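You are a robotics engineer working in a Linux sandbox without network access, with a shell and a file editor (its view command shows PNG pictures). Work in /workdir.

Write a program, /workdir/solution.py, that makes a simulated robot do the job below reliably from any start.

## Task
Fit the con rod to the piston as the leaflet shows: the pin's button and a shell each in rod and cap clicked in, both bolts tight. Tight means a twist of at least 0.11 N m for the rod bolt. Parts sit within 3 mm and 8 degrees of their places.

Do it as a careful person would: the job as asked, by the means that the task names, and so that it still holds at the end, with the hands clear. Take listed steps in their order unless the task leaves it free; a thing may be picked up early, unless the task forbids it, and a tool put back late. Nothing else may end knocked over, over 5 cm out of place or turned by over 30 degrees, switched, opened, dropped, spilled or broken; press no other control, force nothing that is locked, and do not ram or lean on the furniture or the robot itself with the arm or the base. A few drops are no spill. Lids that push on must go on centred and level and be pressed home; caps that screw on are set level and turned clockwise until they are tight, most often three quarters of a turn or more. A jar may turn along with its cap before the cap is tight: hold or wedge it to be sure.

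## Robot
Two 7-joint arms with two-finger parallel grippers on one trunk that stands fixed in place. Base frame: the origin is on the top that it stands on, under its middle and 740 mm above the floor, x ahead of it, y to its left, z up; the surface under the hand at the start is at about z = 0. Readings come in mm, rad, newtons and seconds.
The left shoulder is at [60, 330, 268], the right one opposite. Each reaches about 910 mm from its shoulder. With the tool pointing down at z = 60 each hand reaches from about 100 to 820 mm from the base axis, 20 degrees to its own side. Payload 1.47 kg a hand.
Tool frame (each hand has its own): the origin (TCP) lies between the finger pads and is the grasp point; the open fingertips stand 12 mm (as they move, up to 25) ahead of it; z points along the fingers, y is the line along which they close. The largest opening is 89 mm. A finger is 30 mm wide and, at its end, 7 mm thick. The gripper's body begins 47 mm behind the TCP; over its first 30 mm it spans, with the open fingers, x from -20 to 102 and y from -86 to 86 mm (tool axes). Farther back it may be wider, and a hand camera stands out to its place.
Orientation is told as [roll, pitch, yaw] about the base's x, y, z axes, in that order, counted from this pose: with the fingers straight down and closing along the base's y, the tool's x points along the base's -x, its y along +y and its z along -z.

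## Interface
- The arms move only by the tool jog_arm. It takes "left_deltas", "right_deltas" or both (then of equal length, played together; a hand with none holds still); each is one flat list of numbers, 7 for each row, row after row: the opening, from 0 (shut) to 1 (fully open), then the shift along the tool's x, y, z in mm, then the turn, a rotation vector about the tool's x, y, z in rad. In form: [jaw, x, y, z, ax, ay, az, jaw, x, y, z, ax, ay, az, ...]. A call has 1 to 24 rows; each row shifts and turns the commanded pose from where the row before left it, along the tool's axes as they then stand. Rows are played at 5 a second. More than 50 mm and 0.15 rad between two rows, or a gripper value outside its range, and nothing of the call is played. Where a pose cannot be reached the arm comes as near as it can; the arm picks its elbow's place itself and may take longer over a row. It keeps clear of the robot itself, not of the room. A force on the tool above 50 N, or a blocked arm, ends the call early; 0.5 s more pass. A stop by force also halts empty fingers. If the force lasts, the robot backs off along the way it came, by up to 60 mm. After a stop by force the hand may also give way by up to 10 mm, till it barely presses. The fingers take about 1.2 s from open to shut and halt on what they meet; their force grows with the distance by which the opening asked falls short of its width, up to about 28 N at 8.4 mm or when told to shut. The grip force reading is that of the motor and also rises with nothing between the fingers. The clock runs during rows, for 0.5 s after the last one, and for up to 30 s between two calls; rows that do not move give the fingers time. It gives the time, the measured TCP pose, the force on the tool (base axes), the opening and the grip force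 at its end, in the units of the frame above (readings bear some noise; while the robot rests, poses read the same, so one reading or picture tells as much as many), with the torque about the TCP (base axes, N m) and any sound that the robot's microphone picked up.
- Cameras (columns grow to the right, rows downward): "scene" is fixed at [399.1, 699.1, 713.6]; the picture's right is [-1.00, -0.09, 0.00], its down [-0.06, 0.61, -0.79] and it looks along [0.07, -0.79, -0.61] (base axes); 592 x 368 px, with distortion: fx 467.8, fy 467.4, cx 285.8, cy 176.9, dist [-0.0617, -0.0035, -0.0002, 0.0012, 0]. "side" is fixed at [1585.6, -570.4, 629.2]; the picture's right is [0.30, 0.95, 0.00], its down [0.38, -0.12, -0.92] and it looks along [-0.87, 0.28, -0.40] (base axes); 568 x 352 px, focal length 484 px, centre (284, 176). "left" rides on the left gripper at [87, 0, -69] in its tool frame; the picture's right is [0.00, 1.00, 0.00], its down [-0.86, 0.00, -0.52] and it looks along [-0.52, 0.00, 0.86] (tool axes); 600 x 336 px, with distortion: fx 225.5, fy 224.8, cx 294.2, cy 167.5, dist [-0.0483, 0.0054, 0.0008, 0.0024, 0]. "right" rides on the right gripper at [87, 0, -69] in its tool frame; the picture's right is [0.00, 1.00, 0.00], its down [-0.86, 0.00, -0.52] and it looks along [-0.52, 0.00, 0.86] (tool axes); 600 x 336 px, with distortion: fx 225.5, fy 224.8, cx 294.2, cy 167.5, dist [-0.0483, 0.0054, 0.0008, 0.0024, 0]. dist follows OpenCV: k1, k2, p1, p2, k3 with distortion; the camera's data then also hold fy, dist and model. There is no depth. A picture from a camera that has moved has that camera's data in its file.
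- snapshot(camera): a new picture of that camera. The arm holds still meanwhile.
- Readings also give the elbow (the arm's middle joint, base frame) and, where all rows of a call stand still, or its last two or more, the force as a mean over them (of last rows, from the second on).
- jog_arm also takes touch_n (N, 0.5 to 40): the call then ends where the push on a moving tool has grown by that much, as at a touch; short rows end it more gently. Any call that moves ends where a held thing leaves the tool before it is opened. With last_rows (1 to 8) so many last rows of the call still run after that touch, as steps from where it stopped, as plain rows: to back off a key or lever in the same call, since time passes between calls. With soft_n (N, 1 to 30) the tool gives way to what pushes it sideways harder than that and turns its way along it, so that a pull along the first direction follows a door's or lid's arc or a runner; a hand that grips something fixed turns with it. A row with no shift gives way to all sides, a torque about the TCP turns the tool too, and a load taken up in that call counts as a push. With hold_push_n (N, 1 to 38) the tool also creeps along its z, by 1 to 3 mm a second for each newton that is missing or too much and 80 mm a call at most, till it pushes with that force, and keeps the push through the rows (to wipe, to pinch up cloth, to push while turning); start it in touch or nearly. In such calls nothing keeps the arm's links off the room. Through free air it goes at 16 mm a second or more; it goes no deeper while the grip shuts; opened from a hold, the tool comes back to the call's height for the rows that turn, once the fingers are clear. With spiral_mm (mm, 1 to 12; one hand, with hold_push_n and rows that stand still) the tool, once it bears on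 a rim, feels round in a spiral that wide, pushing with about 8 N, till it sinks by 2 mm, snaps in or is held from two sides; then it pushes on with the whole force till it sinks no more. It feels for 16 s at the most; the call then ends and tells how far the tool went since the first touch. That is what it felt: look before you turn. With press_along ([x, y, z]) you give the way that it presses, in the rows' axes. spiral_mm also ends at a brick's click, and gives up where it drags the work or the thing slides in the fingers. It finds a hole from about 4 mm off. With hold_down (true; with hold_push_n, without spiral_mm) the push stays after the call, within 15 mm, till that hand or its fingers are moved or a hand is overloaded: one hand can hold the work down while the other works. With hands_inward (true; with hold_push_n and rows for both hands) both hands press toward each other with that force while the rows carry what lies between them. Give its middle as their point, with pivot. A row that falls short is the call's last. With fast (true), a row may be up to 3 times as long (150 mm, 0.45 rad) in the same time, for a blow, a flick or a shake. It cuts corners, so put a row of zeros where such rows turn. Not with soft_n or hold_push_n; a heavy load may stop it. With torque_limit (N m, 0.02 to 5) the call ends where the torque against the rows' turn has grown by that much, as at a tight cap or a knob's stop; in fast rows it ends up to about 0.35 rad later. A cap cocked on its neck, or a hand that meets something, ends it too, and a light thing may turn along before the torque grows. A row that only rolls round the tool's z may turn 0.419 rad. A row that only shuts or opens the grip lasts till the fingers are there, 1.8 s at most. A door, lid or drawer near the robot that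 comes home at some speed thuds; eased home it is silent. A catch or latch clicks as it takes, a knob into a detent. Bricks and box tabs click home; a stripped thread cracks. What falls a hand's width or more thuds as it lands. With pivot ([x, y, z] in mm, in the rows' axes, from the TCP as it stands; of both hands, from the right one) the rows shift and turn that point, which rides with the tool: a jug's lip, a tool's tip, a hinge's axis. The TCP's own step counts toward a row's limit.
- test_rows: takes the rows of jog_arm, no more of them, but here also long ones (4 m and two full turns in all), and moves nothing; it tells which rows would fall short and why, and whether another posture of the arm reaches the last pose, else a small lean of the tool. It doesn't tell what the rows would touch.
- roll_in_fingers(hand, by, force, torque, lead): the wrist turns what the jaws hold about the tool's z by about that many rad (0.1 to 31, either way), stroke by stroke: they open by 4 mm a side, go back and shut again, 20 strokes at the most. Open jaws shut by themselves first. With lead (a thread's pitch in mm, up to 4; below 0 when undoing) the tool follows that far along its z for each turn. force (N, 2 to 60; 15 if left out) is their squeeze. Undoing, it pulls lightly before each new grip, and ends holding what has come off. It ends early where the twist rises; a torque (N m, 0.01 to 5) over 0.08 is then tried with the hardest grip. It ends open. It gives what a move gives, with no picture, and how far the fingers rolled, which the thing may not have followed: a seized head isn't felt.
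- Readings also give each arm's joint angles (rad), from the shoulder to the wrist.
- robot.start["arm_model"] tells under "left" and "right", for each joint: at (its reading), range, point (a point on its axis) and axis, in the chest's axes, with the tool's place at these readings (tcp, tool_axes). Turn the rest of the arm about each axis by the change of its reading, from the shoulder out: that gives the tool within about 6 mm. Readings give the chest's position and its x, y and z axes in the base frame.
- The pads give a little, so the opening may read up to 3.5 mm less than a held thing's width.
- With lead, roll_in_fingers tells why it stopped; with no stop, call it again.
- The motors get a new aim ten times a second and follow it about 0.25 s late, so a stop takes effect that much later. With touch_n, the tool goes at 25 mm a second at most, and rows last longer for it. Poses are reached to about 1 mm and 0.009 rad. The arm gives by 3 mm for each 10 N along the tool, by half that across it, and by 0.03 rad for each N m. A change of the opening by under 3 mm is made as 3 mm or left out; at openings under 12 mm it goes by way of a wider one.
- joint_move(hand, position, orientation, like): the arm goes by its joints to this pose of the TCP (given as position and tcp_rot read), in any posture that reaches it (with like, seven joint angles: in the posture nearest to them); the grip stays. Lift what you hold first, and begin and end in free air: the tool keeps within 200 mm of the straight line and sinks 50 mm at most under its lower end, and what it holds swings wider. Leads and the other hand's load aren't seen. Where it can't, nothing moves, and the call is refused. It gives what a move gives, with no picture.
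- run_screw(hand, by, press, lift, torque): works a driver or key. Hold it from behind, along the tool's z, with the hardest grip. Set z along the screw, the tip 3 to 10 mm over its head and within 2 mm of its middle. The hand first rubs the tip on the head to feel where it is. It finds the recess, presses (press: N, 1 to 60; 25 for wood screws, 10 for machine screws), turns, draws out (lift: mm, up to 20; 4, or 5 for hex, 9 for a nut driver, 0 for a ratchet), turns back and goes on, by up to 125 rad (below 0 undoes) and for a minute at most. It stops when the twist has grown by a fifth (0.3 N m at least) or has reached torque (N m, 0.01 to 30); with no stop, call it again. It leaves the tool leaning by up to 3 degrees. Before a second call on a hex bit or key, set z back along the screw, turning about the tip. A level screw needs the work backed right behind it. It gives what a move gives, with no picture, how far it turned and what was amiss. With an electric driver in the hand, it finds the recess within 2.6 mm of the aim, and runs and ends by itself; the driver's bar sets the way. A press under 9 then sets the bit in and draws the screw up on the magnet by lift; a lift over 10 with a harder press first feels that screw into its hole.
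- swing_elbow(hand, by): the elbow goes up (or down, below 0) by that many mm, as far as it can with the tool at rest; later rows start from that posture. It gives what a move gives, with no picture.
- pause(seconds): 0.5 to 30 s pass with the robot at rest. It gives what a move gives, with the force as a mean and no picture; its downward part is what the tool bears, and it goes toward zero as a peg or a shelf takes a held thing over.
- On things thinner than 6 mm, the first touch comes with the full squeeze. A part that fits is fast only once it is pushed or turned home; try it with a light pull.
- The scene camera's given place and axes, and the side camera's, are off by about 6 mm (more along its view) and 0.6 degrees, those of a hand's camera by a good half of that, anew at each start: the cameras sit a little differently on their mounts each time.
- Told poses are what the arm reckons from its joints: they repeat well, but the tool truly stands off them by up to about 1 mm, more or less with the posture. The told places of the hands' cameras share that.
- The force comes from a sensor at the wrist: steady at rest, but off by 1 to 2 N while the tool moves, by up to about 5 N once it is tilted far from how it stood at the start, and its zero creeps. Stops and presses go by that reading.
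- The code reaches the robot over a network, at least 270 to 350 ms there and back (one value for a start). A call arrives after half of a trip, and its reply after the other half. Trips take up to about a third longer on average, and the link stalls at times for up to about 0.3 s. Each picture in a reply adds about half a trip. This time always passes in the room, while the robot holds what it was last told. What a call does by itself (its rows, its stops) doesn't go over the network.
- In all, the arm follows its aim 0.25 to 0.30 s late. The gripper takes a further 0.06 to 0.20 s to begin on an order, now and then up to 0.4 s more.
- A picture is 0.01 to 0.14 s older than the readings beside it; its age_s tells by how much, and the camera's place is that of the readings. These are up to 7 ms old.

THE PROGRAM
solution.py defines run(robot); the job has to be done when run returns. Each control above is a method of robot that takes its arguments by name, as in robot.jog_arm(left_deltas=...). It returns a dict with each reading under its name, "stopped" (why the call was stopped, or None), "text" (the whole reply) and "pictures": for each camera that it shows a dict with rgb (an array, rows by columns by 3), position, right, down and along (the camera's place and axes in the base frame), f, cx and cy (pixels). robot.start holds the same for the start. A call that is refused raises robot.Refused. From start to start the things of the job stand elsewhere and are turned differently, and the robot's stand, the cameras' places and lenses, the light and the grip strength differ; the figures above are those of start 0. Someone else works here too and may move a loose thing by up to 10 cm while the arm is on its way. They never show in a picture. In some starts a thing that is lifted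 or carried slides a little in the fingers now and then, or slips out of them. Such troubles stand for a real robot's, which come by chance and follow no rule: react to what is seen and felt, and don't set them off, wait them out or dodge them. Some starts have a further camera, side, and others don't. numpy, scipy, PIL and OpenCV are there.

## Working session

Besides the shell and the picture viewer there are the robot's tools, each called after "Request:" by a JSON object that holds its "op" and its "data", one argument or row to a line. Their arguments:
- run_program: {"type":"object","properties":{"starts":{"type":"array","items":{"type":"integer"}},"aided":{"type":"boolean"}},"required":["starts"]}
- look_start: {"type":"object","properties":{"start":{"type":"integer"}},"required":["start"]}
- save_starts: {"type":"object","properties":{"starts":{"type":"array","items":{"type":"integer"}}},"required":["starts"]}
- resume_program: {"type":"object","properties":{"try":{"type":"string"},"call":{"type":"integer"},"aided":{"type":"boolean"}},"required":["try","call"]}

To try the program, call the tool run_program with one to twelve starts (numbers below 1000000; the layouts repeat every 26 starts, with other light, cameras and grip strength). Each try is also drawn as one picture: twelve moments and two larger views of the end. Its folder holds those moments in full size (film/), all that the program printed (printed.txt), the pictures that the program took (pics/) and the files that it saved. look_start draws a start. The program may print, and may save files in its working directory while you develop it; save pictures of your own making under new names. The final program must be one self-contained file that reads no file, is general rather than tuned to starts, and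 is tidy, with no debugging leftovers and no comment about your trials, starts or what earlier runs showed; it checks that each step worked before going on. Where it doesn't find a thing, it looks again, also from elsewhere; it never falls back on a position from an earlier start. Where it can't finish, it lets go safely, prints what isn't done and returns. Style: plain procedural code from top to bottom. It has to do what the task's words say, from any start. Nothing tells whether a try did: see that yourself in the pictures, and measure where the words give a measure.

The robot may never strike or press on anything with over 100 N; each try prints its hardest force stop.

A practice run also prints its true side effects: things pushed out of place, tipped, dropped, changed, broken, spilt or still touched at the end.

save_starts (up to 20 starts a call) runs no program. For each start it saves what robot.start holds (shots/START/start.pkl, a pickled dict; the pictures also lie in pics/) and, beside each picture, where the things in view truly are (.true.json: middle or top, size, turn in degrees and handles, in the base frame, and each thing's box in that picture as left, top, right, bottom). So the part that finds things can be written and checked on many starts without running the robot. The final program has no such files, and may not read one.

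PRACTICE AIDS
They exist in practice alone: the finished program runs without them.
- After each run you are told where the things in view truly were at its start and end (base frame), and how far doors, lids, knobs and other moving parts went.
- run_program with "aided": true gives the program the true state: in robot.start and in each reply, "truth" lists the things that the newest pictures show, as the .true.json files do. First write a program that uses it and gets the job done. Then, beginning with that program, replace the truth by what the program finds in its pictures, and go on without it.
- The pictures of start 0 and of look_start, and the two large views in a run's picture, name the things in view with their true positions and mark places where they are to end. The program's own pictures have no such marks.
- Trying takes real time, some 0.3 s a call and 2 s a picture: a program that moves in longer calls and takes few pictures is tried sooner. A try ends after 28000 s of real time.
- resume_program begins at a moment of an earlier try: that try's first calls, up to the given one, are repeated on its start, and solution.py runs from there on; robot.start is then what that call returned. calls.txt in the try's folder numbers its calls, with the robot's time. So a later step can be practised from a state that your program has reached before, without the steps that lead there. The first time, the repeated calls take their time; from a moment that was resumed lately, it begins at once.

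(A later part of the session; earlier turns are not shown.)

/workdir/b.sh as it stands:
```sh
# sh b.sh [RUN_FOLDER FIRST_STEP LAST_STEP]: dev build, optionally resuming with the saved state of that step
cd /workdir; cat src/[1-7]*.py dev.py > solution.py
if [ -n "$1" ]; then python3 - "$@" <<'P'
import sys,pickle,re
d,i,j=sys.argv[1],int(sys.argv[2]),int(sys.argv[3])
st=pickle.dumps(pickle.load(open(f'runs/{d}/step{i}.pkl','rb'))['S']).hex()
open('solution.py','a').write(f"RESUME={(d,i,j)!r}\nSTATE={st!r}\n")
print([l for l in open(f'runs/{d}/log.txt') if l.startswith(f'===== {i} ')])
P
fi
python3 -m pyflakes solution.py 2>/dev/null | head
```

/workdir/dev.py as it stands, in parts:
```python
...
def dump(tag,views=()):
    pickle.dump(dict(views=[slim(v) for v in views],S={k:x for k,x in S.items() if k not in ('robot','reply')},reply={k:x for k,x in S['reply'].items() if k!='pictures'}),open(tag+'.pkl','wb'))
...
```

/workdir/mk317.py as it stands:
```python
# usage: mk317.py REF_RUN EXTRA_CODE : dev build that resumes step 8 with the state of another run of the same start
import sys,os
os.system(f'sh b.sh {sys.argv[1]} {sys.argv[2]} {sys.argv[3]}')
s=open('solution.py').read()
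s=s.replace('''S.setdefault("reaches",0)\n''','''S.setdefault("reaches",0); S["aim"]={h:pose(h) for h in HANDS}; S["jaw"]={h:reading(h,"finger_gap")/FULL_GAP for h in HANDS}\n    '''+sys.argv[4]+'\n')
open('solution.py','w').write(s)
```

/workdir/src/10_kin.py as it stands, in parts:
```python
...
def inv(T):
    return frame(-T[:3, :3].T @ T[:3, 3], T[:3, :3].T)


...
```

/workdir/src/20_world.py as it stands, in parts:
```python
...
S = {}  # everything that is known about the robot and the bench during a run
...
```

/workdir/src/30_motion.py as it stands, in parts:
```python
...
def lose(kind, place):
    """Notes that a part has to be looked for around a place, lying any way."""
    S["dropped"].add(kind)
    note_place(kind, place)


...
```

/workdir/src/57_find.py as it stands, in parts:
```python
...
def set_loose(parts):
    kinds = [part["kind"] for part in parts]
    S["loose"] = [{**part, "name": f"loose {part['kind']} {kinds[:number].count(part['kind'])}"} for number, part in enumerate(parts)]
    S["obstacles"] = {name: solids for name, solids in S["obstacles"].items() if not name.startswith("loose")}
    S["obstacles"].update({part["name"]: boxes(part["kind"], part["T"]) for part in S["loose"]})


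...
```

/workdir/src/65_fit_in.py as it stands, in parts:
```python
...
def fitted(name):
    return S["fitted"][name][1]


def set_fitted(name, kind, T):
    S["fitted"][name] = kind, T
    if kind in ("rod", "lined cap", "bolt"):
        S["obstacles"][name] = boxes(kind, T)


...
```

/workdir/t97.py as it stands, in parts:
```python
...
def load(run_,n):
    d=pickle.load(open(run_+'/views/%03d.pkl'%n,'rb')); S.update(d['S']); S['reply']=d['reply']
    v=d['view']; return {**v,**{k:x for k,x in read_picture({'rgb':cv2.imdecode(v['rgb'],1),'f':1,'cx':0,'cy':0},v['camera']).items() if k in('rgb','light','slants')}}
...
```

View /workdir/runs/073_start360/film.png

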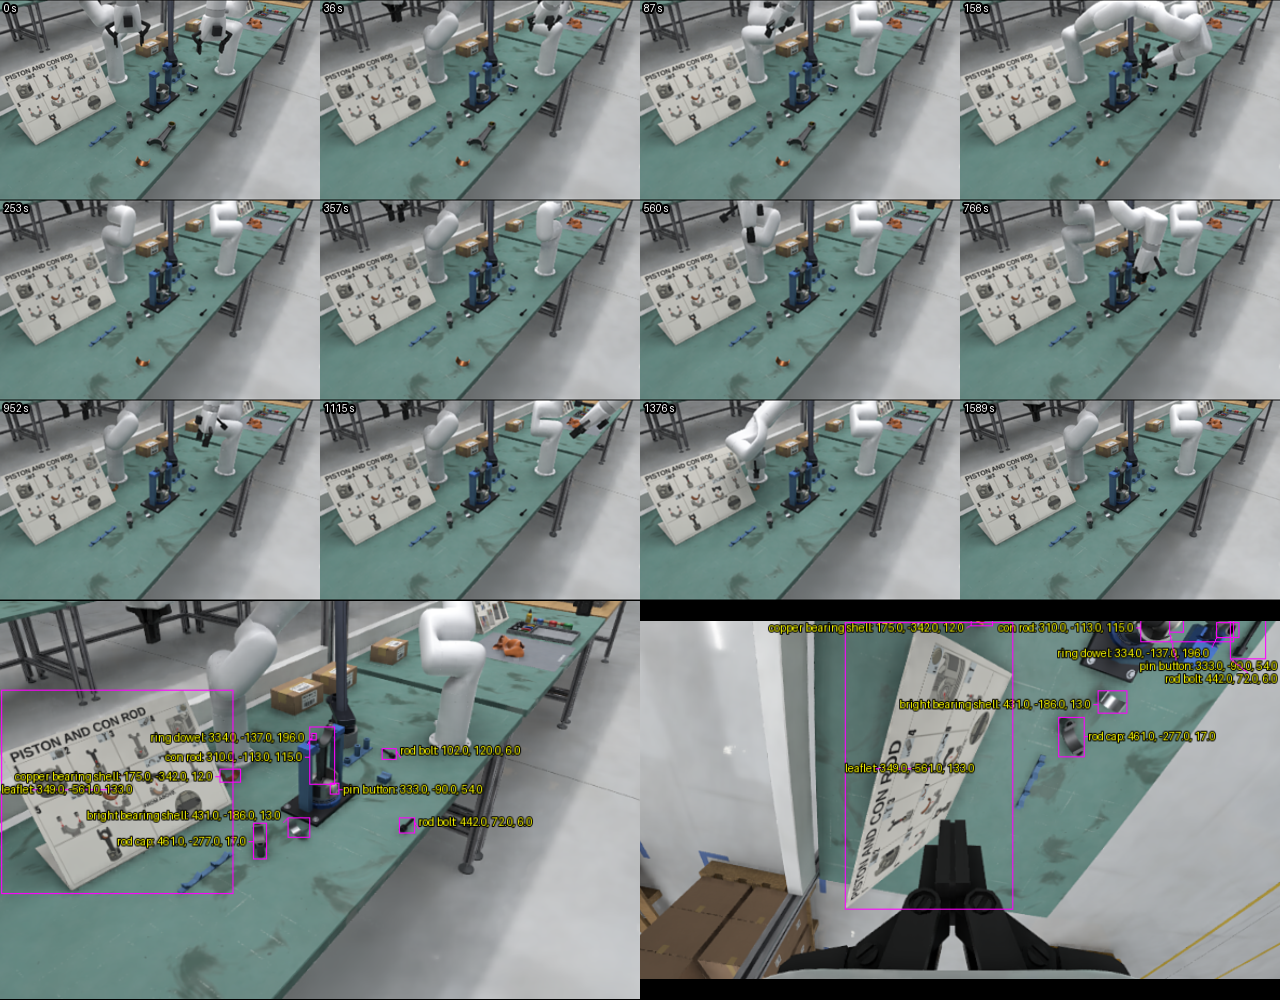

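```bash
cd /workdir && cp -r src src_bak_073 && awk 'NR>380{printf "%s:%s ", $1, substr($4,1,4)}' runs/073_start360/calls.txt | fold -w 200; echo; cat src/60_handle.py | sed -n '1,177p;206,330p' | cut -c1-200
```

```text
381:jog_ 382:jog_ 383:jog_ 384:snap 385:join 386:join 387:join 388:join 389:join 390:join 391:join 392:jog_ 393:paus 394:jog_ 395:jog_ 396:jog_ 397:join 398:join 399:join 400:join 401:snap 402:jog_ 40
3:jog_ 404:jog_ 405:jog_ 406:jog_ 407:join 408:snap 409:jog_ 410:jog_ 411:jog_ 412:jog_ 413:jog_ 414:jog_ 415:jog_ 416:join 417:snap 418:jog_ 419:jog_ 420:jog_ 421:jog_ 422:jog_ 423:join 424:snap 425:
jog_ 426:jog_ 427:jog_ 428:jog_ 429:jog_ 430:jog_ 431:jog_ 432:join 433:snap 434:jog_ 435:jog_ 436:jog_ 437:jog_ 438:jog_ 439:jog_ 440:jog_ 441:join 442:snap 443:jog_ 444:jog_ 445:jog_ 446:jog_ 447:jo
in 448:join 449:jog_ 450:snap 451:join 452:join 453:snap 454:join 455:join 456:join 457:join 458:jog_ 459:snap 460:join 461:join 462:snap 463:join 464:join 465:join 466:join 467:join 468:snap 469:join
 470:join 471:join 472:join 473:snap 474:join 475:join 476:join 477:join 478:join 479:join 480:join 481:join 482:snap 483:join 484:join 485:join 486:join 487:join 488:join 489:join 490:join 491:snap 4
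92:jog_ 493:join 494:join 495:join 496:join 497:join 498:join 499:join 500:snap 501:jog_ 502:jog_ 503:jog_ 504:jog_ 505:join 506:join 507:join 508:join 509:join 510:join 511:join 512:join 513:join 514
:join 515:join 516:jog_ 517:snap 518:join 519:join 520:join 521:join 522:snap 523:join 524:join 525:join 526:join 527:snap 528:join 529:snap 530:join 531:snap 532:join 533:join 534:snap 535:join 536:j
oin 537:join 538:join 539:snap 540:join 541:snap 542:join 543:snap 544:join 545:join 546:snap 547:join 548:join 549:join 550:snap 551:join 552:join 553:snap 554:join 555:snap 556:join 557:join 558:joi
n 559:join 560:join 561:join 562:snap 563:join 564:join 565:join 566:join 567:join 568:join 569:snap 570:join 571:join 572:join 573:join 574:snap 575:join 576:join 577:join 578:join 579:join 580:join 
581:join 582:join 583:snap 584:join 585:join 586:join 587:join 588:join 589:join 590:join 591:join 592:snap 593:join 594:join 595:join 596:join 597:join 598:join 599:join 600:join 601:snap 602:join 60
3:join 604:join 605:join 606:join 607:join 608:join 609:join 610:snap 611:join 612:join 613:snap 614:join 615:snap 616:join 617:join 618:join 619:join 620:snap 621:join 622:join 623:join 624:join 625:
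join 626:join 627:join 628:snap 629:join 630:join 631:join 632:join 633:join 634:join 635:join 636:join 637:join 638:snap 639:join 640:join 641:join 642:join 643:join 644:join 645:join 646:join 647:jo
in 648:snap 649:join 650:join 651:join 652:join 653:join 654:join 655:join 656:snap 657:join 658:join 659:join 660:join 661:join 662:join 663:join 664:join 665:snap 666:join 667:join 668:join 669:join
 670:join 671:join 672:join 673:join 674:snap 675:jog_ 676:join 677:join 678:join 679:join 680:join 681:join 682:join 683:join 684:join 685:join 686:join 687:snap 688:jog_ 689:jog_ 690:jog_ 691:join 6
92:join 693:join 694:join 695:join 696:join 697:join 698:join 699:join 700:join 701:join 702:join 703:join 704:snap 705:jog_ 706:jog_ 707:jog_ 708:join 709:join 710:join 711:join 712:join 713:join 714
:join 715:join 716:join 717:join 718:join 719:join 720:join 721:join 722:join 723:snap 724:jog_ 725:jog_ 726:jog_ 727:join 728:join 729:snap 730:jog_ 731:jog_ 732:jog_ 733:join 734:join 735:snap 736:j
og_ 737:jog_ 738:jog_ 739:join 740:join 741:snap 742:jog_ 743:jog_ 744:jog_ 745:join 746:join 747:snap 748:jog_ 749:jog_ 750:jog_ 751:join 752:join 753:join 754:join 755:snap 756:jog_ 757:jog_ 758:jog
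_ 759:join 760:join 761:snap 762:jog_ 763:jog_ 764:jog_ 765:join 766:join 767:join 768:join 769:join 770:join 771:join 772:join 773:join 774:join 775:join 776:snap 777:jog_ 778:jog_ 779:jog_ 780:join 
781:join 782:snap 783:jog_ 784:jog_ 785:jog_ 786:join 787:join 788:join 789:join 790:join 791:join 792:join 793:join 794:join 795:join 796:join 797:join 798:join 799:snap 800:jog_ 801:jog_ 802:join 80
3:join 804:join 805:join 806:join 807:join 808:join 809:join 810:join 811:join 812:join 813:join 814:join 815:join 


# ----------------------------------------------------------------------------------------------
# Taking, passing on and putting down
# ----------------------------------------------------------------------------------------------
CRADLE, FAR_OFF = (180, -80, 0), (0, -3000, 0)  # in the fixture's frame: the pin's cradle, and a spot with nothing round it
ROLLING = ("pin", "button")  # these are carried low, since they would roll off the bench after a fall


def known(kind):
    """The loose part of this kind that was seen best, or None."""
    return max((part for part in S["loose"] if part["kind"] == kind), key=trust, default=None)


def find(kind):
    """A loose part of this kind; if none is known for sure, it is looked for where such parts were last, and then all over the bench."""
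    grid = [apply(S["F"], (u, v, 0)) for v in (-130, 40, 210) for u in (-110, 110, -330, 330, -520, 500)]
    places = S["places"].get(kind, [])[:3]
    spots = [place * [1, 1, 0] + side * 70 * EX for place in places for side in SIDES]
    for height in (300, 240):
        for spot in spots + sorted(grid, key=lambda spot: norm(spot - places[0]) if places else 0):
            if known(kind) and trust(known(kind)) > 0.135:
                break
            review(tour([spot], height), spot, 260)
        else:
            S["misses"] = []
        if known(kind):
            note_place(kind, centre(known(kind)))
            return known(kind)
        S["dropped"].add(kind)
    raise Hopeless(f"the {kind} is nowhere to be seen")


def miss(part):
    """Notes that a part was not to be had where it had been seen."""
    S["misses"].append((part["kind"], centre(part)))


def set_held(hand, kind, hold, X):
    S["held"][hand] = {**hold, "kind": kind, "meant": hold.get("meant", hold["part"]), "part": X, "balls": cover_balls(kind, X)}


def let_go(hand, opening):
    set_gap(hand, opening)
    S["held"].pop(hand, None)


def lie_in_fingers(views, held):
    """The pose of a held part in these views, which have the same tool pose, and whether it has slid."""
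    tool, model = views[0]["tool"], SHAPES[held["kind"]]
    T, pad = tool @ held["part"], apply(tool, held["pad"])
    R = axes(pad - views[0]["camera"][:3, 3], tool[:3, 1])
    same, quality = fit(views, model, T, freedoms(pad, R, (0.4, 0.3, 0.15), (0.5, 0.8, 0.5)), search=False)
    if held["kind"] == "pin":
        swung = (frame(pad) @ turn(tool[:3, 1], angle) @ frame(-pad) @ T for angle in rad([-12, -9, -6, -3, 3, 6, 9, 12]))
        other, better = max((fit(views, model, X, freedoms(pad, R, (0.6, 0.3, 0.2), (0.5, 1, 0.5)), search=False) for X in swung), key=lambda found: found[1])
        if better > max(quality + 0.02, 0.35) and gap_between(same, other)[1] > 0.04:
            return other, True
    if quality > 0.55:
        return same, False
    depth = 1.0 if held["kind"] in ("rod", "cap", "lined cap", "copper shell", "bright shell") else 0.25
    other, better = max((fit(views, model, T, freedoms(pad, R, (slide, 0.3, slide * depth), (0.7, 2, 0.7))) for slide in (1.5, 4, 4)), key=lambda found: found[1])
    return (other, True) if better > max(quality + 0.08, 0.25) else (same, False)


def examine(hand):
    """Takes a picture and finds in it how the part lies in the fingers; gives the view, with the part as part of the gripper.

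    A slide is believed only if it still shows together with a second picture, which has another background."""
    view, held, here = look(hand), S["held"][hand], commanded(hand)
    T, slid = lie_in_fingers([view], held)
    if slid:
        glide(hand, here @ shift(z=-25))
        T, slid = lie_in_fingers([view, {**look(hand), "camera": view["camera"], "gripper": view["gripper"]}], held)
        glide(hand, here)
    set_held(hand, held["kind"], held, inv(view["tool"]) @ T)
    view["gripper"] = view["gripper"] + placed(T, PRISMS[held["kind"]])
    return view


def nearest_pick(hand, part, option, stage):
    """The same pick for a part that was seen anew, from the pose at which the hand stands."""
    options = sorted(pick_options(part, option["hold"]), key=lambda o: norm(o["poses"][stage] - option["poses"][stage]) + 10 * o["cost"]
                     + 200 * gap_between(o["poses"][2], option["poses"][2])[1])
    if not options or np.any(np.greater(gap_between(options[0]["poses"][stage], pose(hand)), (25, 0.35))):
        raise Trouble(f"the {part['kind']} lies otherwise than it seemed")
    if not len(course(hand, [pose(hand)] + options[0]["poses"][1:], joints(hand))[0]):
        raise Trouble(f"the {part['kind']} is out of this posture's reach")
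    return options[0]


def update(part):
    set_loose([part if other["name"] == part["name"] else other for other in S["loose"]])
    return next(other for other in S["loose"] if other["T"] is part["T"])


def take(part, option):
    """Looks at a part twice on the way down, grips it and lifts it."""
    kind, hand, hold = part["kind"], option["hand"], option["hold"]
    if reading(hand, "finger_gap") > option["open"] + 10:
        set_gap(hand, option["open"])
    set_gap(take_up(option), option["open"])
    views = [look(hand)]
    review(views, centre(part), 130)
    seen = min((p for p in S["loose"] if p["kind"] == kind), key=lambda p: norm(centre(p) - centre(part)), default=None)
    if not seen or norm(centre(seen) - centre(part)) > 30:
        miss(part)
        raise Trouble(f"the {kind} is not where it was")
    part = update(identify(views, seen) or seen)
    option = nearest_pick(hand, part, option, 0)
    glide(hand, option["poses"][1])
    views.append(read_bench(look(hand)))
    still = judge(views[1:], part)
    if still and (still["score"] * still["edges"] < 0.02 or norm(centre(still) - centre(part)) > 5):
        miss(part)
        review(views[1:], centre(part), 130)
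        glide(hand, option["poses"][0])
        raise Trouble(f"the {kind} is not where it was")
    part = update(identify(views, part) or part)
    option = nearest_pick(hand, part, option, 1)
    above, near, grasp = option["poses"]
    if abs(reading(hand, "finger_gap") - option["open"]) > 3:
        set_gap(hand, option["open"])
    glide(hand, near)
    line(hand, blend(near, grasp, 0.7), grasp, step=4, touch_n=5)
    if gap_between(pose(hand), grasp)[0] > 3 or abs(set_gap(hand, 0) - hold["width"] + 1) > 5:
        set_gap(hand, option["open"])
        line(hand, near, above)
        set_loose([p for p in S["loose"] if p["name"] != part["name"]])
        miss(part)
        lose(kind, centre(part))
        raise Trouble(f"the fingers did not get hold of the {kind}")
    X = inv(pose(hand)) @ option["T"]
    set_held(hand, kind, hold, moved(X, (hold["part"][1, 3] - X[1, 3]) * EY))
    set_loose([p for p in S["loose"] if p["name"] != part["name"]])
    S["misses"] = []
    glide(hand, moved(grasp, 12 * EZ), *([moved(grasp, 28 * EZ)] if kind in ROLLING else [near, blend(near, above, 0.3)]), step=12)
    examine(hand)


def near_edge(spot):
    """How far a spot lies within the strip along the bench's front edge, from which a part may roll off."""
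    return max(BENCH_LOW[1] + 170 - apply(inv(S["F"]), spot)[1], 0)


def lying(kind, rest, spot, angle=0.0):
    T = turn(EZ, angle) @ RESTS[kind][rest][0]
    return {"kind": kind, "rest": rest, "name": "", "score": 0.3, "T": moved(T, (spot - apply(T, MIDDLE[kind])) * [1, 1, 0])}


def detours(kind, onward):
    """For each way to lay a part on the bench, how often it must then be turned over until a hold leads on to its seat,
    and the prospects of each hand and hold by way of the bench."""
    takes = {rest: {number for number, hold in enumerate(HOLDS[kind]) if pick_options(lying(kind, rest, apply(S["F"], FAR_OFF)), hold)}
             for rest, (_, _, rarity) in enumerate(RESTS[kind]) if rarity <= 1}
    leading, turns = {number for (_, number), (cost, _) in onward.items() if cost < np.inf}, {}
    for count in range(3):
        turns = {**{rest: count for rest in takes if takes[rest] & leading}, **turns}
        leading = leading.union(*[takes[rest] for rest in turns])
    return turns, {(hand, number): (HOLDS[kind][number]["cost"] + 5 * min((turns[rest] for rest in turns if number in takes[rest]), default=np.inf), None)
                   for hand, number in onward}


def free_places(kind, rest):
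    """Ways for a part to lie in one of its rests, for each of the handiest free spots. The pin's first rest is its cradle."""
    if (kind, rest) == ("pin", 0):
        return [[lying(kind, rest, apply(S["F"], CRADLE), rotvec(S["F"][:3, :3])[2])]]
    spots = [apply(S["F"], (u, v, 0)) for u in np.arange(-420, 421, 35) for v in np.arange(-170, 250, 35) if abs(u) > 100 or "button" not in S["to fit"]]
    room = distances(np.array([[spot + 10 * EZ, spot + 90 * EZ] for spot in spots]), obstacles()).min(axis=1) - SIZE[kind]
    costs = [norm(spot - (360, 0, 0)) + 0.5 * norm(spot - S["F"][:3, 3]) + 2 * near_edge(spot) + 8 * max(60 - r, 0) for spot, r in zip(spots, room)]
    chosen = []
    for number in np.argsort(costs):
        if room[number] > 30 and len(chosen) < 10 and all(norm(spots[number] - spot) > 65 for spot in chosen):
            chosen.append(spots[number])
    return [[lying(kind, rest, spot, angle) for angle in rad(np.arange(0, 360, 60))] for spot in chosen]


def drag_clear(part):
    """Draws a part that no hand can take toward free bench, with shut fingertips set on top of it; a round one goes best lengthwise."""
    kind, others = part["kind"], obstacles([part["name"]])
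    axis = part["T"][:3, 2] * [1, 1, 0] * (kind in ROUND)
    points = apply(part["T"], POINTS[kind][:300])
    top = min(points[points[:, 2] > points[:, 2].max() - 2], key=lambda point: norm(point - centre(part)))
    options = []
    for way in (70 * heading(angle) for angle in rad(np.arange(0, 360, 30))):
        room = distances(points + np.linspace(0, 1, 8)[:, None, None] * way, others).min(axis=1)
        cost = max(4 - room[-1] / 25, 0) + norm(top + way - (380, 0, 0)) / 100 + near_edge(top + way) / 30 + norm(np.cross(way, axis)) / 35
        for tips in fingertips((0, 0, 0), (0, 25, 45)) if room.min() > min(room[0], 0) - 1 else ():
            for on in (frame(top) @ G @ inv(tips["part"]) for G in spins(8)):
                poses = [moved(on, 100 * EZ), moved(on, 12 * EZ), on, moved(on, way), moved(on, way + 80 * EZ)]
                options.append({"poses": poses, "cost": cost + tips["cost"]})
    options = [{**o, "cost": o["cost"] + passage(o["poses"], [0], [part["name"]])} for o in sorted(options, key=lambda o: o["cost"])[:200]]
    option = cheapest(options)
    set_loose([p for p in S["loose"] if option or p["name"] != part["name"]])
    if option:
        set_gap(option["hand"], 0)
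        hand, (_, near, on, there, away) = take_up(option), option["poses"]
        overlap, shown, _, _ = looks([read_bench(look(hand))], part)
        if overlap > 0.25 or shown < 25:
            glide(hand, near)
            line(hand, moved(on, -8 * EZ), step=2, touch_n=3)
            play(hand, rows_between(hand, on, there, 3), hold_push_n=9 if kind == "rod" else 4, press_along=(-EZ @ on[:3, :3]).tolist())
            S["aim"][hand] = pose(hand)
            glide(hand, moved(pose(hand), away[:3, 3] - there[:3, 3]))
        set_loose([p for p in S["loose"] if p["name"] != part["name"]])
    miss(part)
    lose(kind, centre(part))


def hand_over(giver, hold, relative):
    """Passes a part in mid-air to the other hand, which takes it at this pose in the giver's tool frame."""
    taker, held = OTHER[giver], S["held"][giver]
    inward = {hand: unit((0.25, -np.sign(SHOULDER[hand][1]), -0.5)) for hand in HANDS}
    attitudes = Rotation.random(1500, RANDOM).as_matrix()
    attitudes = attitudes[np.argsort(-attitudes[:, :, 2] @ inward[giver] - attitudes @ relative[:3, 2] @ inward[taker])[:40]]
    spots = sorted(((x, y, z) for x in (270, 360, 480) for y in (-130, 0, 130) for z in (170, 260, 380)),
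                   key=lambda spot: spot[2] + abs(spot[1]) + 3 * max(200 - norm(spot[:2] - S["F"][:2, 3]), 0) + 3 * near_edge(spot))
    best = None
    for count, (R, spot) in enumerate((R, spot) for spot in spots for R in attitudes):
        if best and best[0] < 1 + count / 40:
            break
        giving, taking = [frame(spot, R), frame(spot, R) @ shift(z=-70)], [frame(spot, R) @ relative @ shift(z=z) for z in (-75, 0)]
        cost = passage(giving, [held["open"]], ()) + passage(taking, [hold["open"]], ())
        first, mine = course(giver, giving) if cost < np.inf else ([], [])
        second, theirs = course(taker, taking, other=arm_cover(giver, mine[0])[:len(ARM_BALLS)]) if len(mine) else ([], [])
        if len(theirs) and (not best or cost + first[0] + second[0] < best[0]):
            best = cost + first[0] + second[0], mine, theirs
    if not best:
        raise Trouble("the hands found no place to meet")
    take_up({"hand": giver, "postures": best[1]})
    examine(giver)
    set_gap(taker, hold["open"])
    go(taker, best[2])
    kind, G = held["kind"], inv(held["part"]) @ relative @ hold["part"]
    T = pose(giver) @ S["held"][giver]["part"]
    for back in (75, 35):
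        glide(taker, T @ G @ inv(hold["part"]) @ shift(z=-back))
        seen, quality = fit([look(taker)], SHAPES[kind], T, freedoms(apply(T, MIDDLE[kind]), np.eye(3), (1.2, 1.2, 1.2), (1, 1, 1)))
        T = seen if quality > 0.25 else T
    grasp = T @ G @ inv(hold["part"])
    glide(taker, grasp @ shift(z=-25))
    line(taker, grasp, step=4, touch_n=5)
    if gap_between(pose(taker), grasp)[0] > 3 or abs(set_gap(taker, 0) - hold["width"] + 1) > 5:
        set_gap(taker, hold["open"])
        line(taker, grasp @ shift(z=-90))
        raise Trouble(f"the {taker} hand did not get hold of the {kind}")
    set_held(taker, kind, hold, inv(pose(taker)) @ T @ G)
    let_go(giver, held["width"] + 8)
    glide(giver, commanded(giver) @ shift(z=-70), step=12)
    park(giver)
    examine(taker)


def lay_aside(part):
    """Moves a loose part to a free spot, where it is to lie the way it is laid out if a hold allows that."""
    for hand in list(S["held"]):
        put_down(hand)
    kind = part["kind"]
    option = plan_pick(part, {(hand, number): (hold["cost"] + 6 * (not pick_options(lying(kind, 0, apply(S["F"], FAR_OFF)), hold)), None)
                              for hand in HANDS for number, hold in enumerate(HOLDS[kind])})
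    if option:
        take(part, option)
        put_down(option["hand"])
    else:
        drag_clear(part)
        find(kind)


def make_room(kind, seat):
    """Lays aside the loose parts that bar the way into a seat, and gives the prospects for that seat."""
    for hand in [hand for hand, held in S["held"].items() if held["kind"] != kind]:
        put_down(hand)
    for lost in S["dropped"] & set(S["to fit"]) - {kind}:
        find(lost)
    for _ in range(3):
        onward = prospects(kind, seat)
        least = min(cost for cost, _ in onward.values())
        way = free_way(kind, seat) if least > 3 else None
        if not way or way["cost"] + 2.5 >= least:
            break
        balls = gripper_balls(way["hold"]["open"])
        centres = np.array([apply(T, balls[:, :3]) for T in dense(way["poses"], 12, 0.1)])
        others = [part for part in S["loose"] if part["kind"] != kind and (kind, part["kind"]) != ("bright shell", "cap")]
        if others:
            lay_aside(min(others, key=lambda part: (distances(centres, S["obstacles"][part["name"]]) - balls[:, 3]).min()))
    if least == np.inf:
        raise Trouble(f"no hand gets to the seat of the {kind}")
    return onward


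def low_way(hand, options, axis):
    """Of ways into a level seat with this axis, the best when begun level with it; a straight move there is preferred."""
    held, here, straight, swung = S["held"][hand], commanded(hand), [], []
    points = np.c_[apply(held["part"], POINTS[held["kind"]][:200]), np.zeros(200)]
    for option in options:
        inward = [moved(option["poses"][1], 30 * axis + 6 * EZ), *option["poses"][1:]]
        swung.append({**option, "poses": inward, "cost": max(option["cost"], passage(inward[:2], [held["width"]], ASSEMBLY)) + 1})
        poses = [here, moved(inward[0], (here @ held["part"] - inward[0] @ held["part"])[:3, 3]), *inward[:2]]
        strain = course(hand, poses + inward[2:], joints(hand))[0]
        if len(strain) and np.min(tool_room(dense(poses, 12, 0.1), points)) > 5:
            cost = strain[0] + max(option["cost"], passage(poses, [held["width"]], ASSEMBLY))
            straight.append({**option, "hand": hand, "straight": poses[1:], "cost": cost})
```

```bash
cd /workdir && sed -n '/^def low_way/,$p' src/60_handle.py | sed -n '13,120p' | cut -c1-200; sed -n '/^def passage/,$p' src/58_grasp.py | cut -c1-200; grep -n '"failures"\|"reaches"' src/*.py | cut -c1-170
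```

```text
    return min(filter(None, straight + [cheapest(swung, [hand])]), key=lambda option: option["cost"], default=None)


def fetch(kind, seat):
    """Gets a part into a hand that can lead it into its seat, and gives the way to do that."""
    onward = make_room(kind, seat)
    for _ in range(6):
        hand = next(iter(S["held"]), None)
        if not hand:
            part = find(kind)
            option = plan_pick(part, onward)
            if not option or option["cost"] - option["later"] > 4.5:
                aside = plan_pick(part, detours(kind, onward)[1])
                option = aside if aside and (not option or aside["cost"] + 4.5 < option["cost"] - option["later"]) else option
            S["reaches"] += 1
            if not option or S["reaches"] % 5 == 0:
                drag_clear(part)
                raise Trouble(f"the {kind} lay where no hand could take it")
            take(part, option)
            S["reaches"] = 0
            continue
        held = S["held"][hand]
        slide = held["part"] @ inv(held["meant"])
        good = held["fits"] and norm(apply(slide, held["pad"]) - held["pad"]) < 6 and norm(rotvec(slide[:3, :3])) < 0.35
        options = place_options(seat, SPINS[kind], WAYS[kind], held) if good else []
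        direct, low = cheapest(options, [hand]), low_way(hand, options, seat[:3, 2]) if kind in ROLLING else None
        direct = low if direct and low and low["cost"] < direct["cost"] + 2 else direct
        cost, number, relative = min(((c + onward[OTHER[hand], n][0], n, T) for c, n, T in swaps(kind, held)), key=lambda o: o[0], default=(np.inf,) * 3)
        if direct and direct["cost"] < cost + 1:
            return direct
        if cost < np.inf:
            hand_over(hand, HOLDS[kind][number], relative)
        else:
            put_down(hand, onward)
    raise Trouble(f"the {kind} did not come into a good hold")
def passage(poses, gaps, skip):
    """A cost for leading the gripper through the poses with these openings; infinite if it does not fit.

    The fingers may touch the obstacles that are named in skip."""
    stations = np.array(dense(poses, 12, 0.1))
    balls = np.concatenate([gripper_balls(gap) for gap in gaps])
    fingers = balls[:, 3] < 5
    near, low = tool_room(stations, balls[fingers], skip)
    if near.min() < 0.5 or low.min() < 0.8:
        return np.inf
    wide = min(np.min(tool_room(stations, balls[~fingers])), allowed_room(stations, balls).min() + 1.5)
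    return 1.5 * max(1 - near.min() / 6, 0) ** 2 + 2.5 * max(1 - wide / 18, 0) ** 2 if wide > 1.5 else np.inf


def cheapest(options, hands=HANDS, toward=None):
    """The best of options (dicts with poses and a cost) with the hand for it and its postures, or None.

    The more often a step has failed, the more chance has a say, so that it is not tried the same way again."""
    best = None
    options = [{**option, "cost": option["cost"] + RANDOM.uniform(0, 0.6 * np.clip(S["failures"] - 1, 0, 6))} for option in options]
    for option in sorted(options, key=lambda o: o["cost"]):
        if option["cost"] + 0.3 >= (best["cost"] if best else np.inf):
            break
        for hand in hands:
            cost, q = course(hand, option["poses"], toward=toward)
            if len(q) and (not best or option["cost"] + cost[0] < best["cost"]):
                best = {**option, "cost": option["cost"] + cost[0], "postures": q, "hand": hand}
    return best


def pick_options(part, hold):
    """Ways to take a part from the bench with a hold: the poses for a first look, for a second one and for the grasp."""
    found = []
    for G in SAME[part["kind"]]:
        grasp = part["T"] @ G @ inv(hold["part"])
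        too_low = max(1.5 - tool_room([grasp], gripper_balls(hold["width"])[:20])[1][0], 0)
        if grasp[2, 2] > -0.45 or abs(grasp[2, 1]) > 0.55 or too_low > min(hold["width"] / 4, 6):
            continue
        grasp = moved(grasp, too_low * EZ)
        for back, opening, extra in ((EZ, hold["open"], 0), (-grasp[:3, 2], hold["open"], 0.3), (EZ, hold["width"] + 7, 1)):
            poses = [moved(grasp, 50 * back + 60 * EZ), moved(grasp, 50 * back), grasp]
            cost = passage(poses, (opening, hold["width"]), [part["name"]])
            if cost < np.inf:
                found.append({"poses": poses, "hold": hold, "open": opening, "T": part["T"] @ G, "cost": cost + extra + 3 * abs(grasp[2, 1])})
            if cost < 0.5:
                break
    return found


def place_options(seat, turns, way, hold, touched=()):
    """Ways to lead what a hold has along its way into a seat: a pose further out, the poses of that way, and the retreat."""
    found, skip = [], [*ASSEMBLY, *touched] + [part["name"] for part in S["loose"] if gap_between(part["T"], seat)[0] < 5]
    for G in turns:
        poses = [seat @ G @ station @ inv(hold["part"]) for station in way]
        if poses[0][2, 2] > 0.1:
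            continue
        leave = poses[-1] @ shift(z=-55)
        cost = passage([poses[-1], leave], [hold["open"]], skip)
        for first in (moved(poses[0], 55 * EZ), poses[0] @ shift(z=-55)) if cost < np.inf else ():
            more = passage([first, *poses], [hold["width"]], skip)
            if more < np.inf:
                found.append({"poses": [first, *poses, leave], "hold": hold, "turn": G, "cost": max(cost, more)})
            if more < 0.5:
                break
    return found


def swaps(kind, giving):
    """The holds that the other hand can take while one has a part: (cost, number of the hold, its pose in the first tool's frame)."""
    own = np.concatenate([gripper_balls(gap) for gap in (giving["width"], giving["width"] + 8)])
    found = []
    for number, hold in enumerate(HOLDS[kind] if kind in ("pin", "button", "lined cap") else []):
        balls = np.concatenate([gripper_balls(gap) for gap in (hold["width"], hold["open"])])
        poses = np.array([giving["part"] @ G @ inv(hold["part"]) for G in SAME[kind]])
        poses = poses[poses[:, 2, 2] < 0.3]
        if len(poses):
            centres = poses[:, None, :3, 3] + balls[:, :3] @ np.swapaxes(poses[:, :3, :3], 1, 2)
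            room = np.min([apart(centres - back * poses[:, None, :3, 2], balls[:, 3], own) for back in (0, 12)], axis=0)
            found += [(4 + 2 * max(1 - r / 8, 0) ** 2 + 0.5 * (1 + T[2, 2]), number, T) for r, T in zip(room, poses) if r > 1.0]
    return found


def seat_options(kind, seat, hold, gone):
    """Ways to lead a part into its seat with a hold, once the loose parts of some kinds are gone."""
    loose = S["loose"]
    set_loose([part for part in loose if part["kind"] not in gone])
    found = place_options(seat, SPINS[kind], WAYS[kind], hold) if hold["fits"] else []
    set_loose(loose)
    return found


def free_way(kind, seat):
    """The best way into a seat with any hold, were no loose parts about; its cost is infinite if there is none."""
    options = [{**option, "cost": option["cost"] + hold["cost"]} for hold in HOLDS[kind] for option in seat_options(kind, seat, hold, HOLDS)]
    return cheapest(options) or {"cost": np.inf}


def prospects(kind, seat):
    """For each hand and hold, what it would cost to get a part from there into its seat, with two handovers at most,
    and the posture for that if it needs none."""
    found = {}
    for number, hold in enumerate(HOLDS[kind]):
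        options = seat_options(kind, seat, hold, [kind])
        for hand in HANDS:
            best = cheapest(options, [hand])
            found[hand, number] = (best["cost"] + hold["cost"], best["postures"][0]) if best else (np.inf, None)
    offers = [swaps(kind, hold) for hold in HOLDS[kind]]
    for _ in range(2):
        found = {(hand, number): min([found[hand, number]] + [(HOLDS[kind][number]["cost"] + cost + found[OTHER[hand], other][0], None)
                                                              for cost, other, _ in offers[number]], key=lambda entry: entry[0])
                 for hand, number in found}
    return found


def plan_pick(part, onward):
    """The best way to take a part, given the prospects from there on."""
    best, options = None, {}
    for (hand, number), (later, toward) in sorted(onward.items(), key=lambda entry: entry[1][0]):
        if later + 0.5 >= (best["cost"] if best else np.inf):
            break
        if number not in options:
            options[number] = pick_options(part, HOLDS[part["kind"]][number])
        option = cheapest(options[number], [hand], toward)
        if option and (not best or option["cost"] + later < best["cost"]):
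            best = {**option, "cost": option["cost"] + later, "later": later}
    return best
src/58_grasp.py:94:    options = [{**option, "cost": option["cost"] + RANDOM.uniform(0, 0.6 * np.clip(S["failures"] - 1, 0, 6))} for option in options]
src/60_handle.py:345:            S["reaches"] += 1
src/60_handle.py:346:            if not option or S["reaches"] % 5 == 0:
src/60_handle.py:350:            S["reaches"] = 0
src/70_job.py:12:              "loose": [], "dropped": set(), "places": {}, "misses": [], "held": {}, "heard": [], "failures": 0, "reaches": 0, "bumps": 0,
src/70_job.py:152:        S["failures"] = failures
```

```bash
cd /workdir && sh b.sh && sed -i 's/STOP=99/STOP=0/' solution.py && sed -n '670,692p' runs/073_start360/calls.txt | tr '\n' ';'; grep -n "def arm_room" -A28 src/20_world.py | cut -c1-190; grep -n "def allowed_room" -A22 src/20_world.py | cut -c1-190; grep -n "^ROBOT" -A8 src/20_world.py | cut -c1-200
```

```text
670 1337.6 s joint_move;671 1339.5 s joint_move;672 1341.5 s joint_move;673 1343.4 s joint_move;674 1343.8 s snapshot;675 1348.5 s jog_arm;676 1351.1 s joint_move;677 1353.7 s joint_move;678 1355.5 s joint_move;679 1358.2 s joint_move;680 1360.0 s joint_move;681 1361.8 s joint_move;682 1363.5 s joint_move;683 1365.1 s joint_move;684 1366.6 s joint_move;685 1368.2 s joint_move;686 1369.5 s joint_move;687 1369.9 s snapshot;688 1371.6 s jog_arm;689 1372.7 s jog_arm;690 1375.9 s jog_arm;691 1378.2 s joint_move;692 1379.7 s joint_move;122:def arm_room(hand, q, other=None):
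123-    """Clearance of the links at joint vectors q from the bench, the rest of the robot and each other."""
124-    centres, R, p = arm_balls(hand, q)
125-    radii = ARM_BALLS[:, 4]
126-    room = np.minimum(distances(centres, obstacles([hand + " pedestal"])), centres[:, :, 2]) - radii
127-    room[:, LINK == 0] += 30
128-    allowed = (distances(centres[:, LINK > 1], KEEP_OUT) - radii[LINK > 1]).min(axis=1)
129-    centres = np.concatenate([centres, p[:, None] + HAND_BALLS[:, :3] @ np.swapaxes(R, 1, 2)], axis=1)
130-    radii, link = np.r_[radii, HAND_BALLS[:, 3]], np.r_[LINK, [7] * len(HAND_BALLS)]
131-    outer, inner = np.nonzero(link[:, None] - link >= 3)
132-    folded = (norm(centres[:, outer] - centres[:, inner], axis=2) - radii[outer] - radii[inner]).min(axis=1) - 10
133-    room = np.minimum(np.minimum(room.min(axis=1), allowed), folded)
134-    return room if other is None else np.minimum(room, apart(centres, radii, other) - 12)
135-
136-
137-def tool_room(poses, balls, skip=(), other=None):
138-    """Clearance of balls that ride on the tool at these poses: from obstacles, and from the bench top."""
139-    poses = np.asarray(poses)
140-    centres = poses[:, None, :3, 3] + balls[:, :3] @ np.swapaxes(poses[:, :3, :3], 1, 2)
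141-    room = (distances(centres, obstacles(skip)) - balls[:, 3]).min(axis=1)
142-    if other is not None:
143-        room = np.minimum(room, apart(centres, balls[:, 3], other))
144-    return room, (centres[:, :, 2] - balls[:, 3]).min(axis=1)
145-
146-
147-def allowed_room(poses, balls):
148-    """Clearance of balls that ride on the tool at these poses from the room that the robot keeps them out of."""
149-    return (distances(poses[:, None, :3, 3] + balls[:, :3] @ np.swapaxes(poses[:, :3, :3], 1, 2), KEEP_OUT) - balls[:, 3]).min(axis=1)
150-
147:def allowed_room(poses, balls):
148-    """Clearance of balls that ride on the tool at these poses from the room that the robot keeps them out of."""
149-    return (distances(poses[:, None, :3, 3] + balls[:, :3] @ np.swapaxes(poses[:, :3, :3], 1, 2), KEEP_OUT) - balls[:, 3]).min(axis=1)
150-
151-
152-def reading(hand, name):
153-    return S["reply"][hand + "_" + name]
154-
155-
156-def joints(hand):
157-    return np.array(reading(hand, "joint angles")) * MIRROR[hand]
20:ROBOT = {"mast": [drum(BASE, 50, 0, 46), drum(BASE, 36, 46, 84), block(turn(EY, rad(-7)), (-82, -25, 83), (84, 25, 99)),
21-                  drum(MAST, 22, 0, 900), block(MAST, (-60, -90, 640), (70, 90, 900))],
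22-         **{hand + " pedestal": [drum(foot, 65, 0, 14), drum(foot, 47, 0, 215), block(foot, (-95, -15, 20), (0, 15, 60))]
23-            for hand, foot in FEET.items()}}
24-# The room round its fixed parts that the robot does not let its arms enter.
25-KEEP_OUT = [block(BASE, (-60, -56, 0), (56, 56, 66)), drum(MAST, 42, 0, 900), block(MAST, (-85, -115, 615), (95, 115, 900))]
26-KEEP_OUT += [drum(foot, *size) for foot in FEET.values() for size in ((79, 0, 95), (71, 95, 215))]
27-
28-
```

Request:
{"op": "run_program", "data": {
  "starts": [360],
  "aided": true
}}

```text
start 360: the program ran to its end; ended at 121 s after 54 calls; force stops 0; side effects: none; picture: runs/074_start360/film.png
truly, at the start (base frame, mm): con rod middle [569.0, -136.0, 12.0], turned 52.0 degrees; gudgeon pin middle [241.0, 70.0, 26.0], turned 135.0 degrees; rod cap middle [461.0, -277.0, 17.0], turned 2.0 degrees; ring dowel middle [281.0, 56.0, 8.0], turned 54.0 degrees; ring dowel middle [320.0, 165.0, 8.0], turned 159.0 degrees; pin button middle [-42.0, 75.0, 10.0], turned -115.0 degrees; copper bearing shell middle [704.0, -242.0, 13.0], turned 67.0 degrees; bright bearing shell middle [431.0, -186.0, 13.0], turned 34.0 degrees; rod bolt middle [442.0, 72.0, 6.0], turned 71.0 degrees; rod bolt middle [102.0, 120.0, 6.0], turned 133.0 degrees; slipper piston middle [311.0, -113.0, 45.0], turned 135.0 degrees; leaflet middle [349.0, -561.0, 133.0], turned 129.0 degrees
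truly, at the end (base frame, mm): con rod middle [569.0, -136.0, 12.0], turned 52.0 degrees; gudgeon pin middle [241.0, 70.0, 26.0], turned 135.0 degrees; rod cap middle [461.0, -277.0, 17.0], turned 2.0 degrees; ring dowel middle [281.0, 56.0, 8.0], turned 54.0 degrees; ring dowel middle [320.0, 165.0, 8.0], turned 159.0 degrees; pin button middle [-42.0, 75.0, 10.0], turned -115.0 degrees; copper bearing shell middle [704.0, -242.0, 13.0], turned 67.0 degrees; bright bearing shell middle [431.0, -186.0, 13.0], turned 34.0 degrees; rod bolt middle [442.0, 72.0, 6.0], turned 71.0 degrees; rod bolt middle [102.0, 120.0, 6.0], turned 133.0 degrees; leaflet middle [349.0, -561.0, 133.0], turned 129.0 degrees
Stopped: test ends. Not done: the rod in the piston, getting at the piston's bore, the pin, the pin's button, setting the piston as it stood, the first dowel, the second dowel, the shell in the rod, the shell in the cap, the cap on the rod, the first bolt, the second bolt, tightening the first bolt, tightening the second bolt
```

```bash
cd /workdir && cat > mk360.py <<'P'
import pickle,os,numpy as np,sys
a=pickle.load(open('runs/074_start360/step0.pkl','rb')); b=pickle.load(open('runs/071_start334/step7.pkl','rb'))
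A,B=a['S'],b['S']
for n,(k,T) in B['fitted'].items():
    if n not in('fixture','leaflet','piston'): A['fitted'][n]=(k,A['F']@np.linalg.inv(B['F'])@T)
A['to fit']=B['to fit']; A['loose']=[p for p in A['loose'] if p['kind'] in ('cap','bright shell','bolt')]
pickle.dump(a,open('runs/074_start360/step7.pkl','wb'))
os.system('''python3 mk317.py 074_start360 7 8 'set_loose(S["loose"]); set_fitted("rod","rod",fitted("rod")); lose("copper shell",np.array([175.,-342,12]))' ''')
P
python3 mk360.py
```

```text
[]
```

Request:
{"op": "resume_program", "data": {
  "try": "073_start360",
  "call": 674,
  "aided": true
}}

```text
start 360: the program ran to its end; ended at 1943 s after 331 calls; force stops 0; side effects: none; picture: runs/075_start360/film.png
truly, at the start (base frame, mm): con rod middle [569.0, -136.0, 12.0], turned 52.0 degrees; gudgeon pin middle [241.0, 70.0, 26.0], turned 135.0 degrees; rod cap middle [461.0, -277.0, 17.0], turned 2.0 degrees; ring dowel middle [281.0, 56.0, 8.0], turned 54.0 degrees; ring dowel middle [320.0, 165.0, 8.0], turned 159.0 degrees; pin button middle [-42.0, 75.0, 10.0], turned -115.0 degrees; copper bearing shell middle [704.0, -242.0, 13.0], turned 67.0 degrees; bright bearing shell middle [431.0, -186.0, 13.0], turned 34.0 degrees; rod bolt middle [442.0, 72.0, 6.0], turned 71.0 degrees; rod bolt middle [102.0, 120.0, 6.0], turned 133.0 degrees; slipper piston middle [311.0, -113.0, 45.0], turned 135.0 degrees; leaflet middle [349.0, -561.0, 133.0], turned 129.0 degrees
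truly, at the end (base frame, mm): con rod middle [310.0, -113.0, 115.0], turned -45.0 degrees; gudgeon pin middle [311.0, -113.0, 54.0], turned 136.0 degrees; rod cap middle [461.0, -277.0, 17.0], turned 2.0 degrees; ring dowel middle [334.0, -137.0, 196.0], turned 4.0 degrees; ring dowel middle [286.0, -89.0, 196.0], turned 114.0 degrees; pin button middle [333.0, -90.0, 54.0], turned 136.0 degrees; copper bearing shell middle [175.0, -342.0, 12.0], turned -57.0 degrees; bright bearing shell middle [431.0, -186.0, 13.0], turned 34.0 degrees; rod bolt middle [442.0, 72.0, 6.0], turned 71.0 degrees; rod bolt middle [102.0, 120.0, 6.0], turned 133.0 degrees; slipper piston middle [311.0, -113.0, 45.0], turned 136.0 degrees; leaflet middle [349.0, -561.0, 133.0], turned 129.0 degrees
the shell in the rod: the copper shell lay where no hand could take it; trying again
the shell in the rod: the copper shell lay where no hand could take it; trying again
the shell in the rod: the copper shell lay where no hand could take it; trying again
the shell in the rod: the copper shell lay where no hand could take it; trying again
the shell in the rod: the right hand did not arrive (None); trying again
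the shell in the rod: the right hand did not arrive (None); trying again
the shell in the rod: the right hand did not arrive (None); trying again
the shell in the rod: the right hand did not arrive (None); trying again
the shell in the rod: the right hand did not arrive (None); trying again
the shell in the rod: the right hand did not arrive (None); trying again
the shell in the rod: the right hand did not arrive (None); trying again
the shell in the rod: the right hand did not arrive (None); trying again
the shell in the rod: the right hand did not arrive (None); trying again
the shell in the rod: the right hand did not arrive (None); trying again
the shell in the rod: the right hand did not arrive (None); trying again
the shell in the rod: the right hand did not arrive (None); trying again
the shell in the rod: the right hand did not arrive (None); trying again
the shell in the rod: the right hand did not arrive (None); trying again
the shell in the rod: the right hand did not arrive (None); trying again
the shell in the rod: the right hand did not arrive (None); trying again
HOPELESS it failed too often
```

```bash
cd /workdir && grep -v "joint r\|joint l" runs/075_start360/log.txt | cut -c1-230 | sed -n 1,75p
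```

```text
===== 7 the shell in the rod call 0 0s
4 snapshot right
  # review [cop0 35 cap0 25 bol0 25 bol0 25 bri0 25] 
  # drag_clear copper shell [ 175. -340.  13.] 
!!! the shell in the rod: the copper shell lay where no hand could take it; trying again
6 snapshot right
  # review [cop0 38 cap0 25 bol0 25 bol0 25 bri0 25] 
  # drag_clear copper shell [ 174. -340.  13.] 
!!! the shell in the rod: the copper shell lay where no hand could take it; trying again
11 snapshot right
  # review [cop0 39 cap0 25 bol0 25 bol0 25 bri0 25] 
  # drag_clear copper shell [ 175. -340.  13.] 
!!! the shell in the rod: the copper shell lay where no hand could take it; trying again
17 snapshot right
  # review [cop0 33 cap0 25 bol0 25 bol0 25 bri0 25] 
  # drag_clear copper shell [ 178. -346.  11.] 
!!! the shell in the rod: the copper shell lay where no hand could take it; trying again
21 snapshot right
  # review [cop0 35 cap0 25 bol0 25 bol0 25 bri0 25] 
27 snapshot right
  # review [cap0 37 cop0 37 bol0 25 bol0 25 bri0 25] 
33 snapshot right
  # review [bri0 57 cap0 48 cop0 32 bol0 25 bol0 25] 
36 snapshot right
  # review [cop0 40 cap0 25 bol0 25 bol0 25 bri0 25] 
39 snapshot right
  # review [cap0 47 bri0 44 bol0 25 bol0 25 cop0 14] 
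42 snapshot right
  # review [cap0 30 bol0 25 bol0 25 bri0 25 cop0 14] 
49 snapshot left
  # review [bol0 43 bri0 34 cap0 25 bol0 25 cop0 14] 
58 snapshot right
  # review [cap0 50 bri0 45 bol0 25 bol0 25 cop0 14] 
60 snapshot right
  # review [bri0 66 bol0 60 bol0 26 cop0 14] 
81 snapshot left
  # review [bol0 26 bol0 25 bri0 25 cop0 14] 
91 snapshot left
  # review [bol0 56 bol0 55 bri0 25 cop0 14] 
100 snapshot right
  # review [bol0 25 bol0 25 bri0 25 cop0 14] 
113 snapshot left
  # review [bol0 58 bol0 25 bri0 25 cop0 14] 
126 snapshot right
  # review [cap0 43 bri0 34 bol0 25 bol0 25 cop0 14] 
129 snapshot right
  # review [cap0 25 bol0 25 bol0 25 bri0 25 cop0 14] 
138 snapshot left
  # review [bol0 62 cap0 25 bol0 25 bri0 25 cop0 14] 
145 snapshot left
  # review [cap0 25 bol0 25 bol0 25 bri0 25 cop0 14] 
154 snapshot right
  # review [cap0 25 bol0 25 bol0 25 bri0 25 cop0 14] 
161 snapshot left
  # review [bol0 55 cap0 25 bol0 25 bri0 25 cop0 14] 
167 snapshot left
  # review [bol0 40 cap0 25 bol0 25 bri0 25 cop0 14] 
168 jog_a r r: 2 [285.5 -460.3 437.8] f [-0.9 -1.0 0.6] g 0.0  
181 snapshot right
182 jog_a r r: 5 [161.7 -320.6 108.2] f [-0.9 -0.8 0.7] g 0.0 ["right hand out of reach approached as far as the arm can: row 3 row 3: the arm would meet the robots body; short by 10.0 mm and 0.0 rad"] 
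183 jog_a r r: 3 [161.8 -320.6 108.3] f [-0.9 -0.9 0.7] g 0.0 ["right hand out of reach approached as far as the arm can: row 1 row 1: the arm would meet the robots body; short by 15.0 mm and 0.0 rad"] 
!!! the shell in the rod: the right hand did not arrive None; trying again
184 jog_a r r: 2 [161.8 -320.6 108.3] f [-1.0 -1.0 0.8] g 0.0  
197 snapshot right
198 jog_a r r: 5 [162.1 -320.5 107.4] f [-1.1 -1.1 0.6] g 0.0 ["right hand out of reach approached as far as the arm can: row 3 row 3: the arm would meet the robots body; short by 10.0 mm and 0.0 rad"] 
199 jog_a r r: 3 [162.1 -320.4 107.6] f [-0.9 -1.1 0.6] g 0.0 ["right hand out of reach approached as far as the arm can: row 1 row 1: the arm would meet the robots body; short by 15.0 mm and 0.0 rad"] 
!!! the shell in the rod: the right hand did not arrive None; trying again
200 jog_a r r: 2 [162.1 -320.4 107.6] f [-1.1 -0.9 0.6] g 0.0  
203 snapshot right
204 jog_a r r: 5 [161.4 -320.8 108.2] f [-0.8 -1.1 0.6] g 0.0 ["right hand out of reach approached as far as the arm can: row 3 row 3: the arm would meet the robots body; short by 10.0 mm and 0.0 rad"] 
205 jog_a r r: 3 [161.4 -320.8 108.1] f [-1.0 -1.0 0.6] g 0.0 ["right hand out of reach approached as far as the arm can: row 1 row 1: the arm would meet the robots body; short by 15.0 mm and 0.0 rad"] 
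!!! the shell in the rod: the right hand did not arrive None; trying again
206 jog_a r r: 2 [161.4 -320.8 108.1] f [-1.2 -1.0 0.6] g 0.0  
209 snapshot right
210 jog_a r r: 5 [161.4 -320.3 107.8] f [-1.1 -0.9 0.7] g 0.0 ["right hand out of reach approached as far as the arm can: row 3 row 3: the arm would meet the robots body; short by 10.0 mm and 0.0 rad"] 
```

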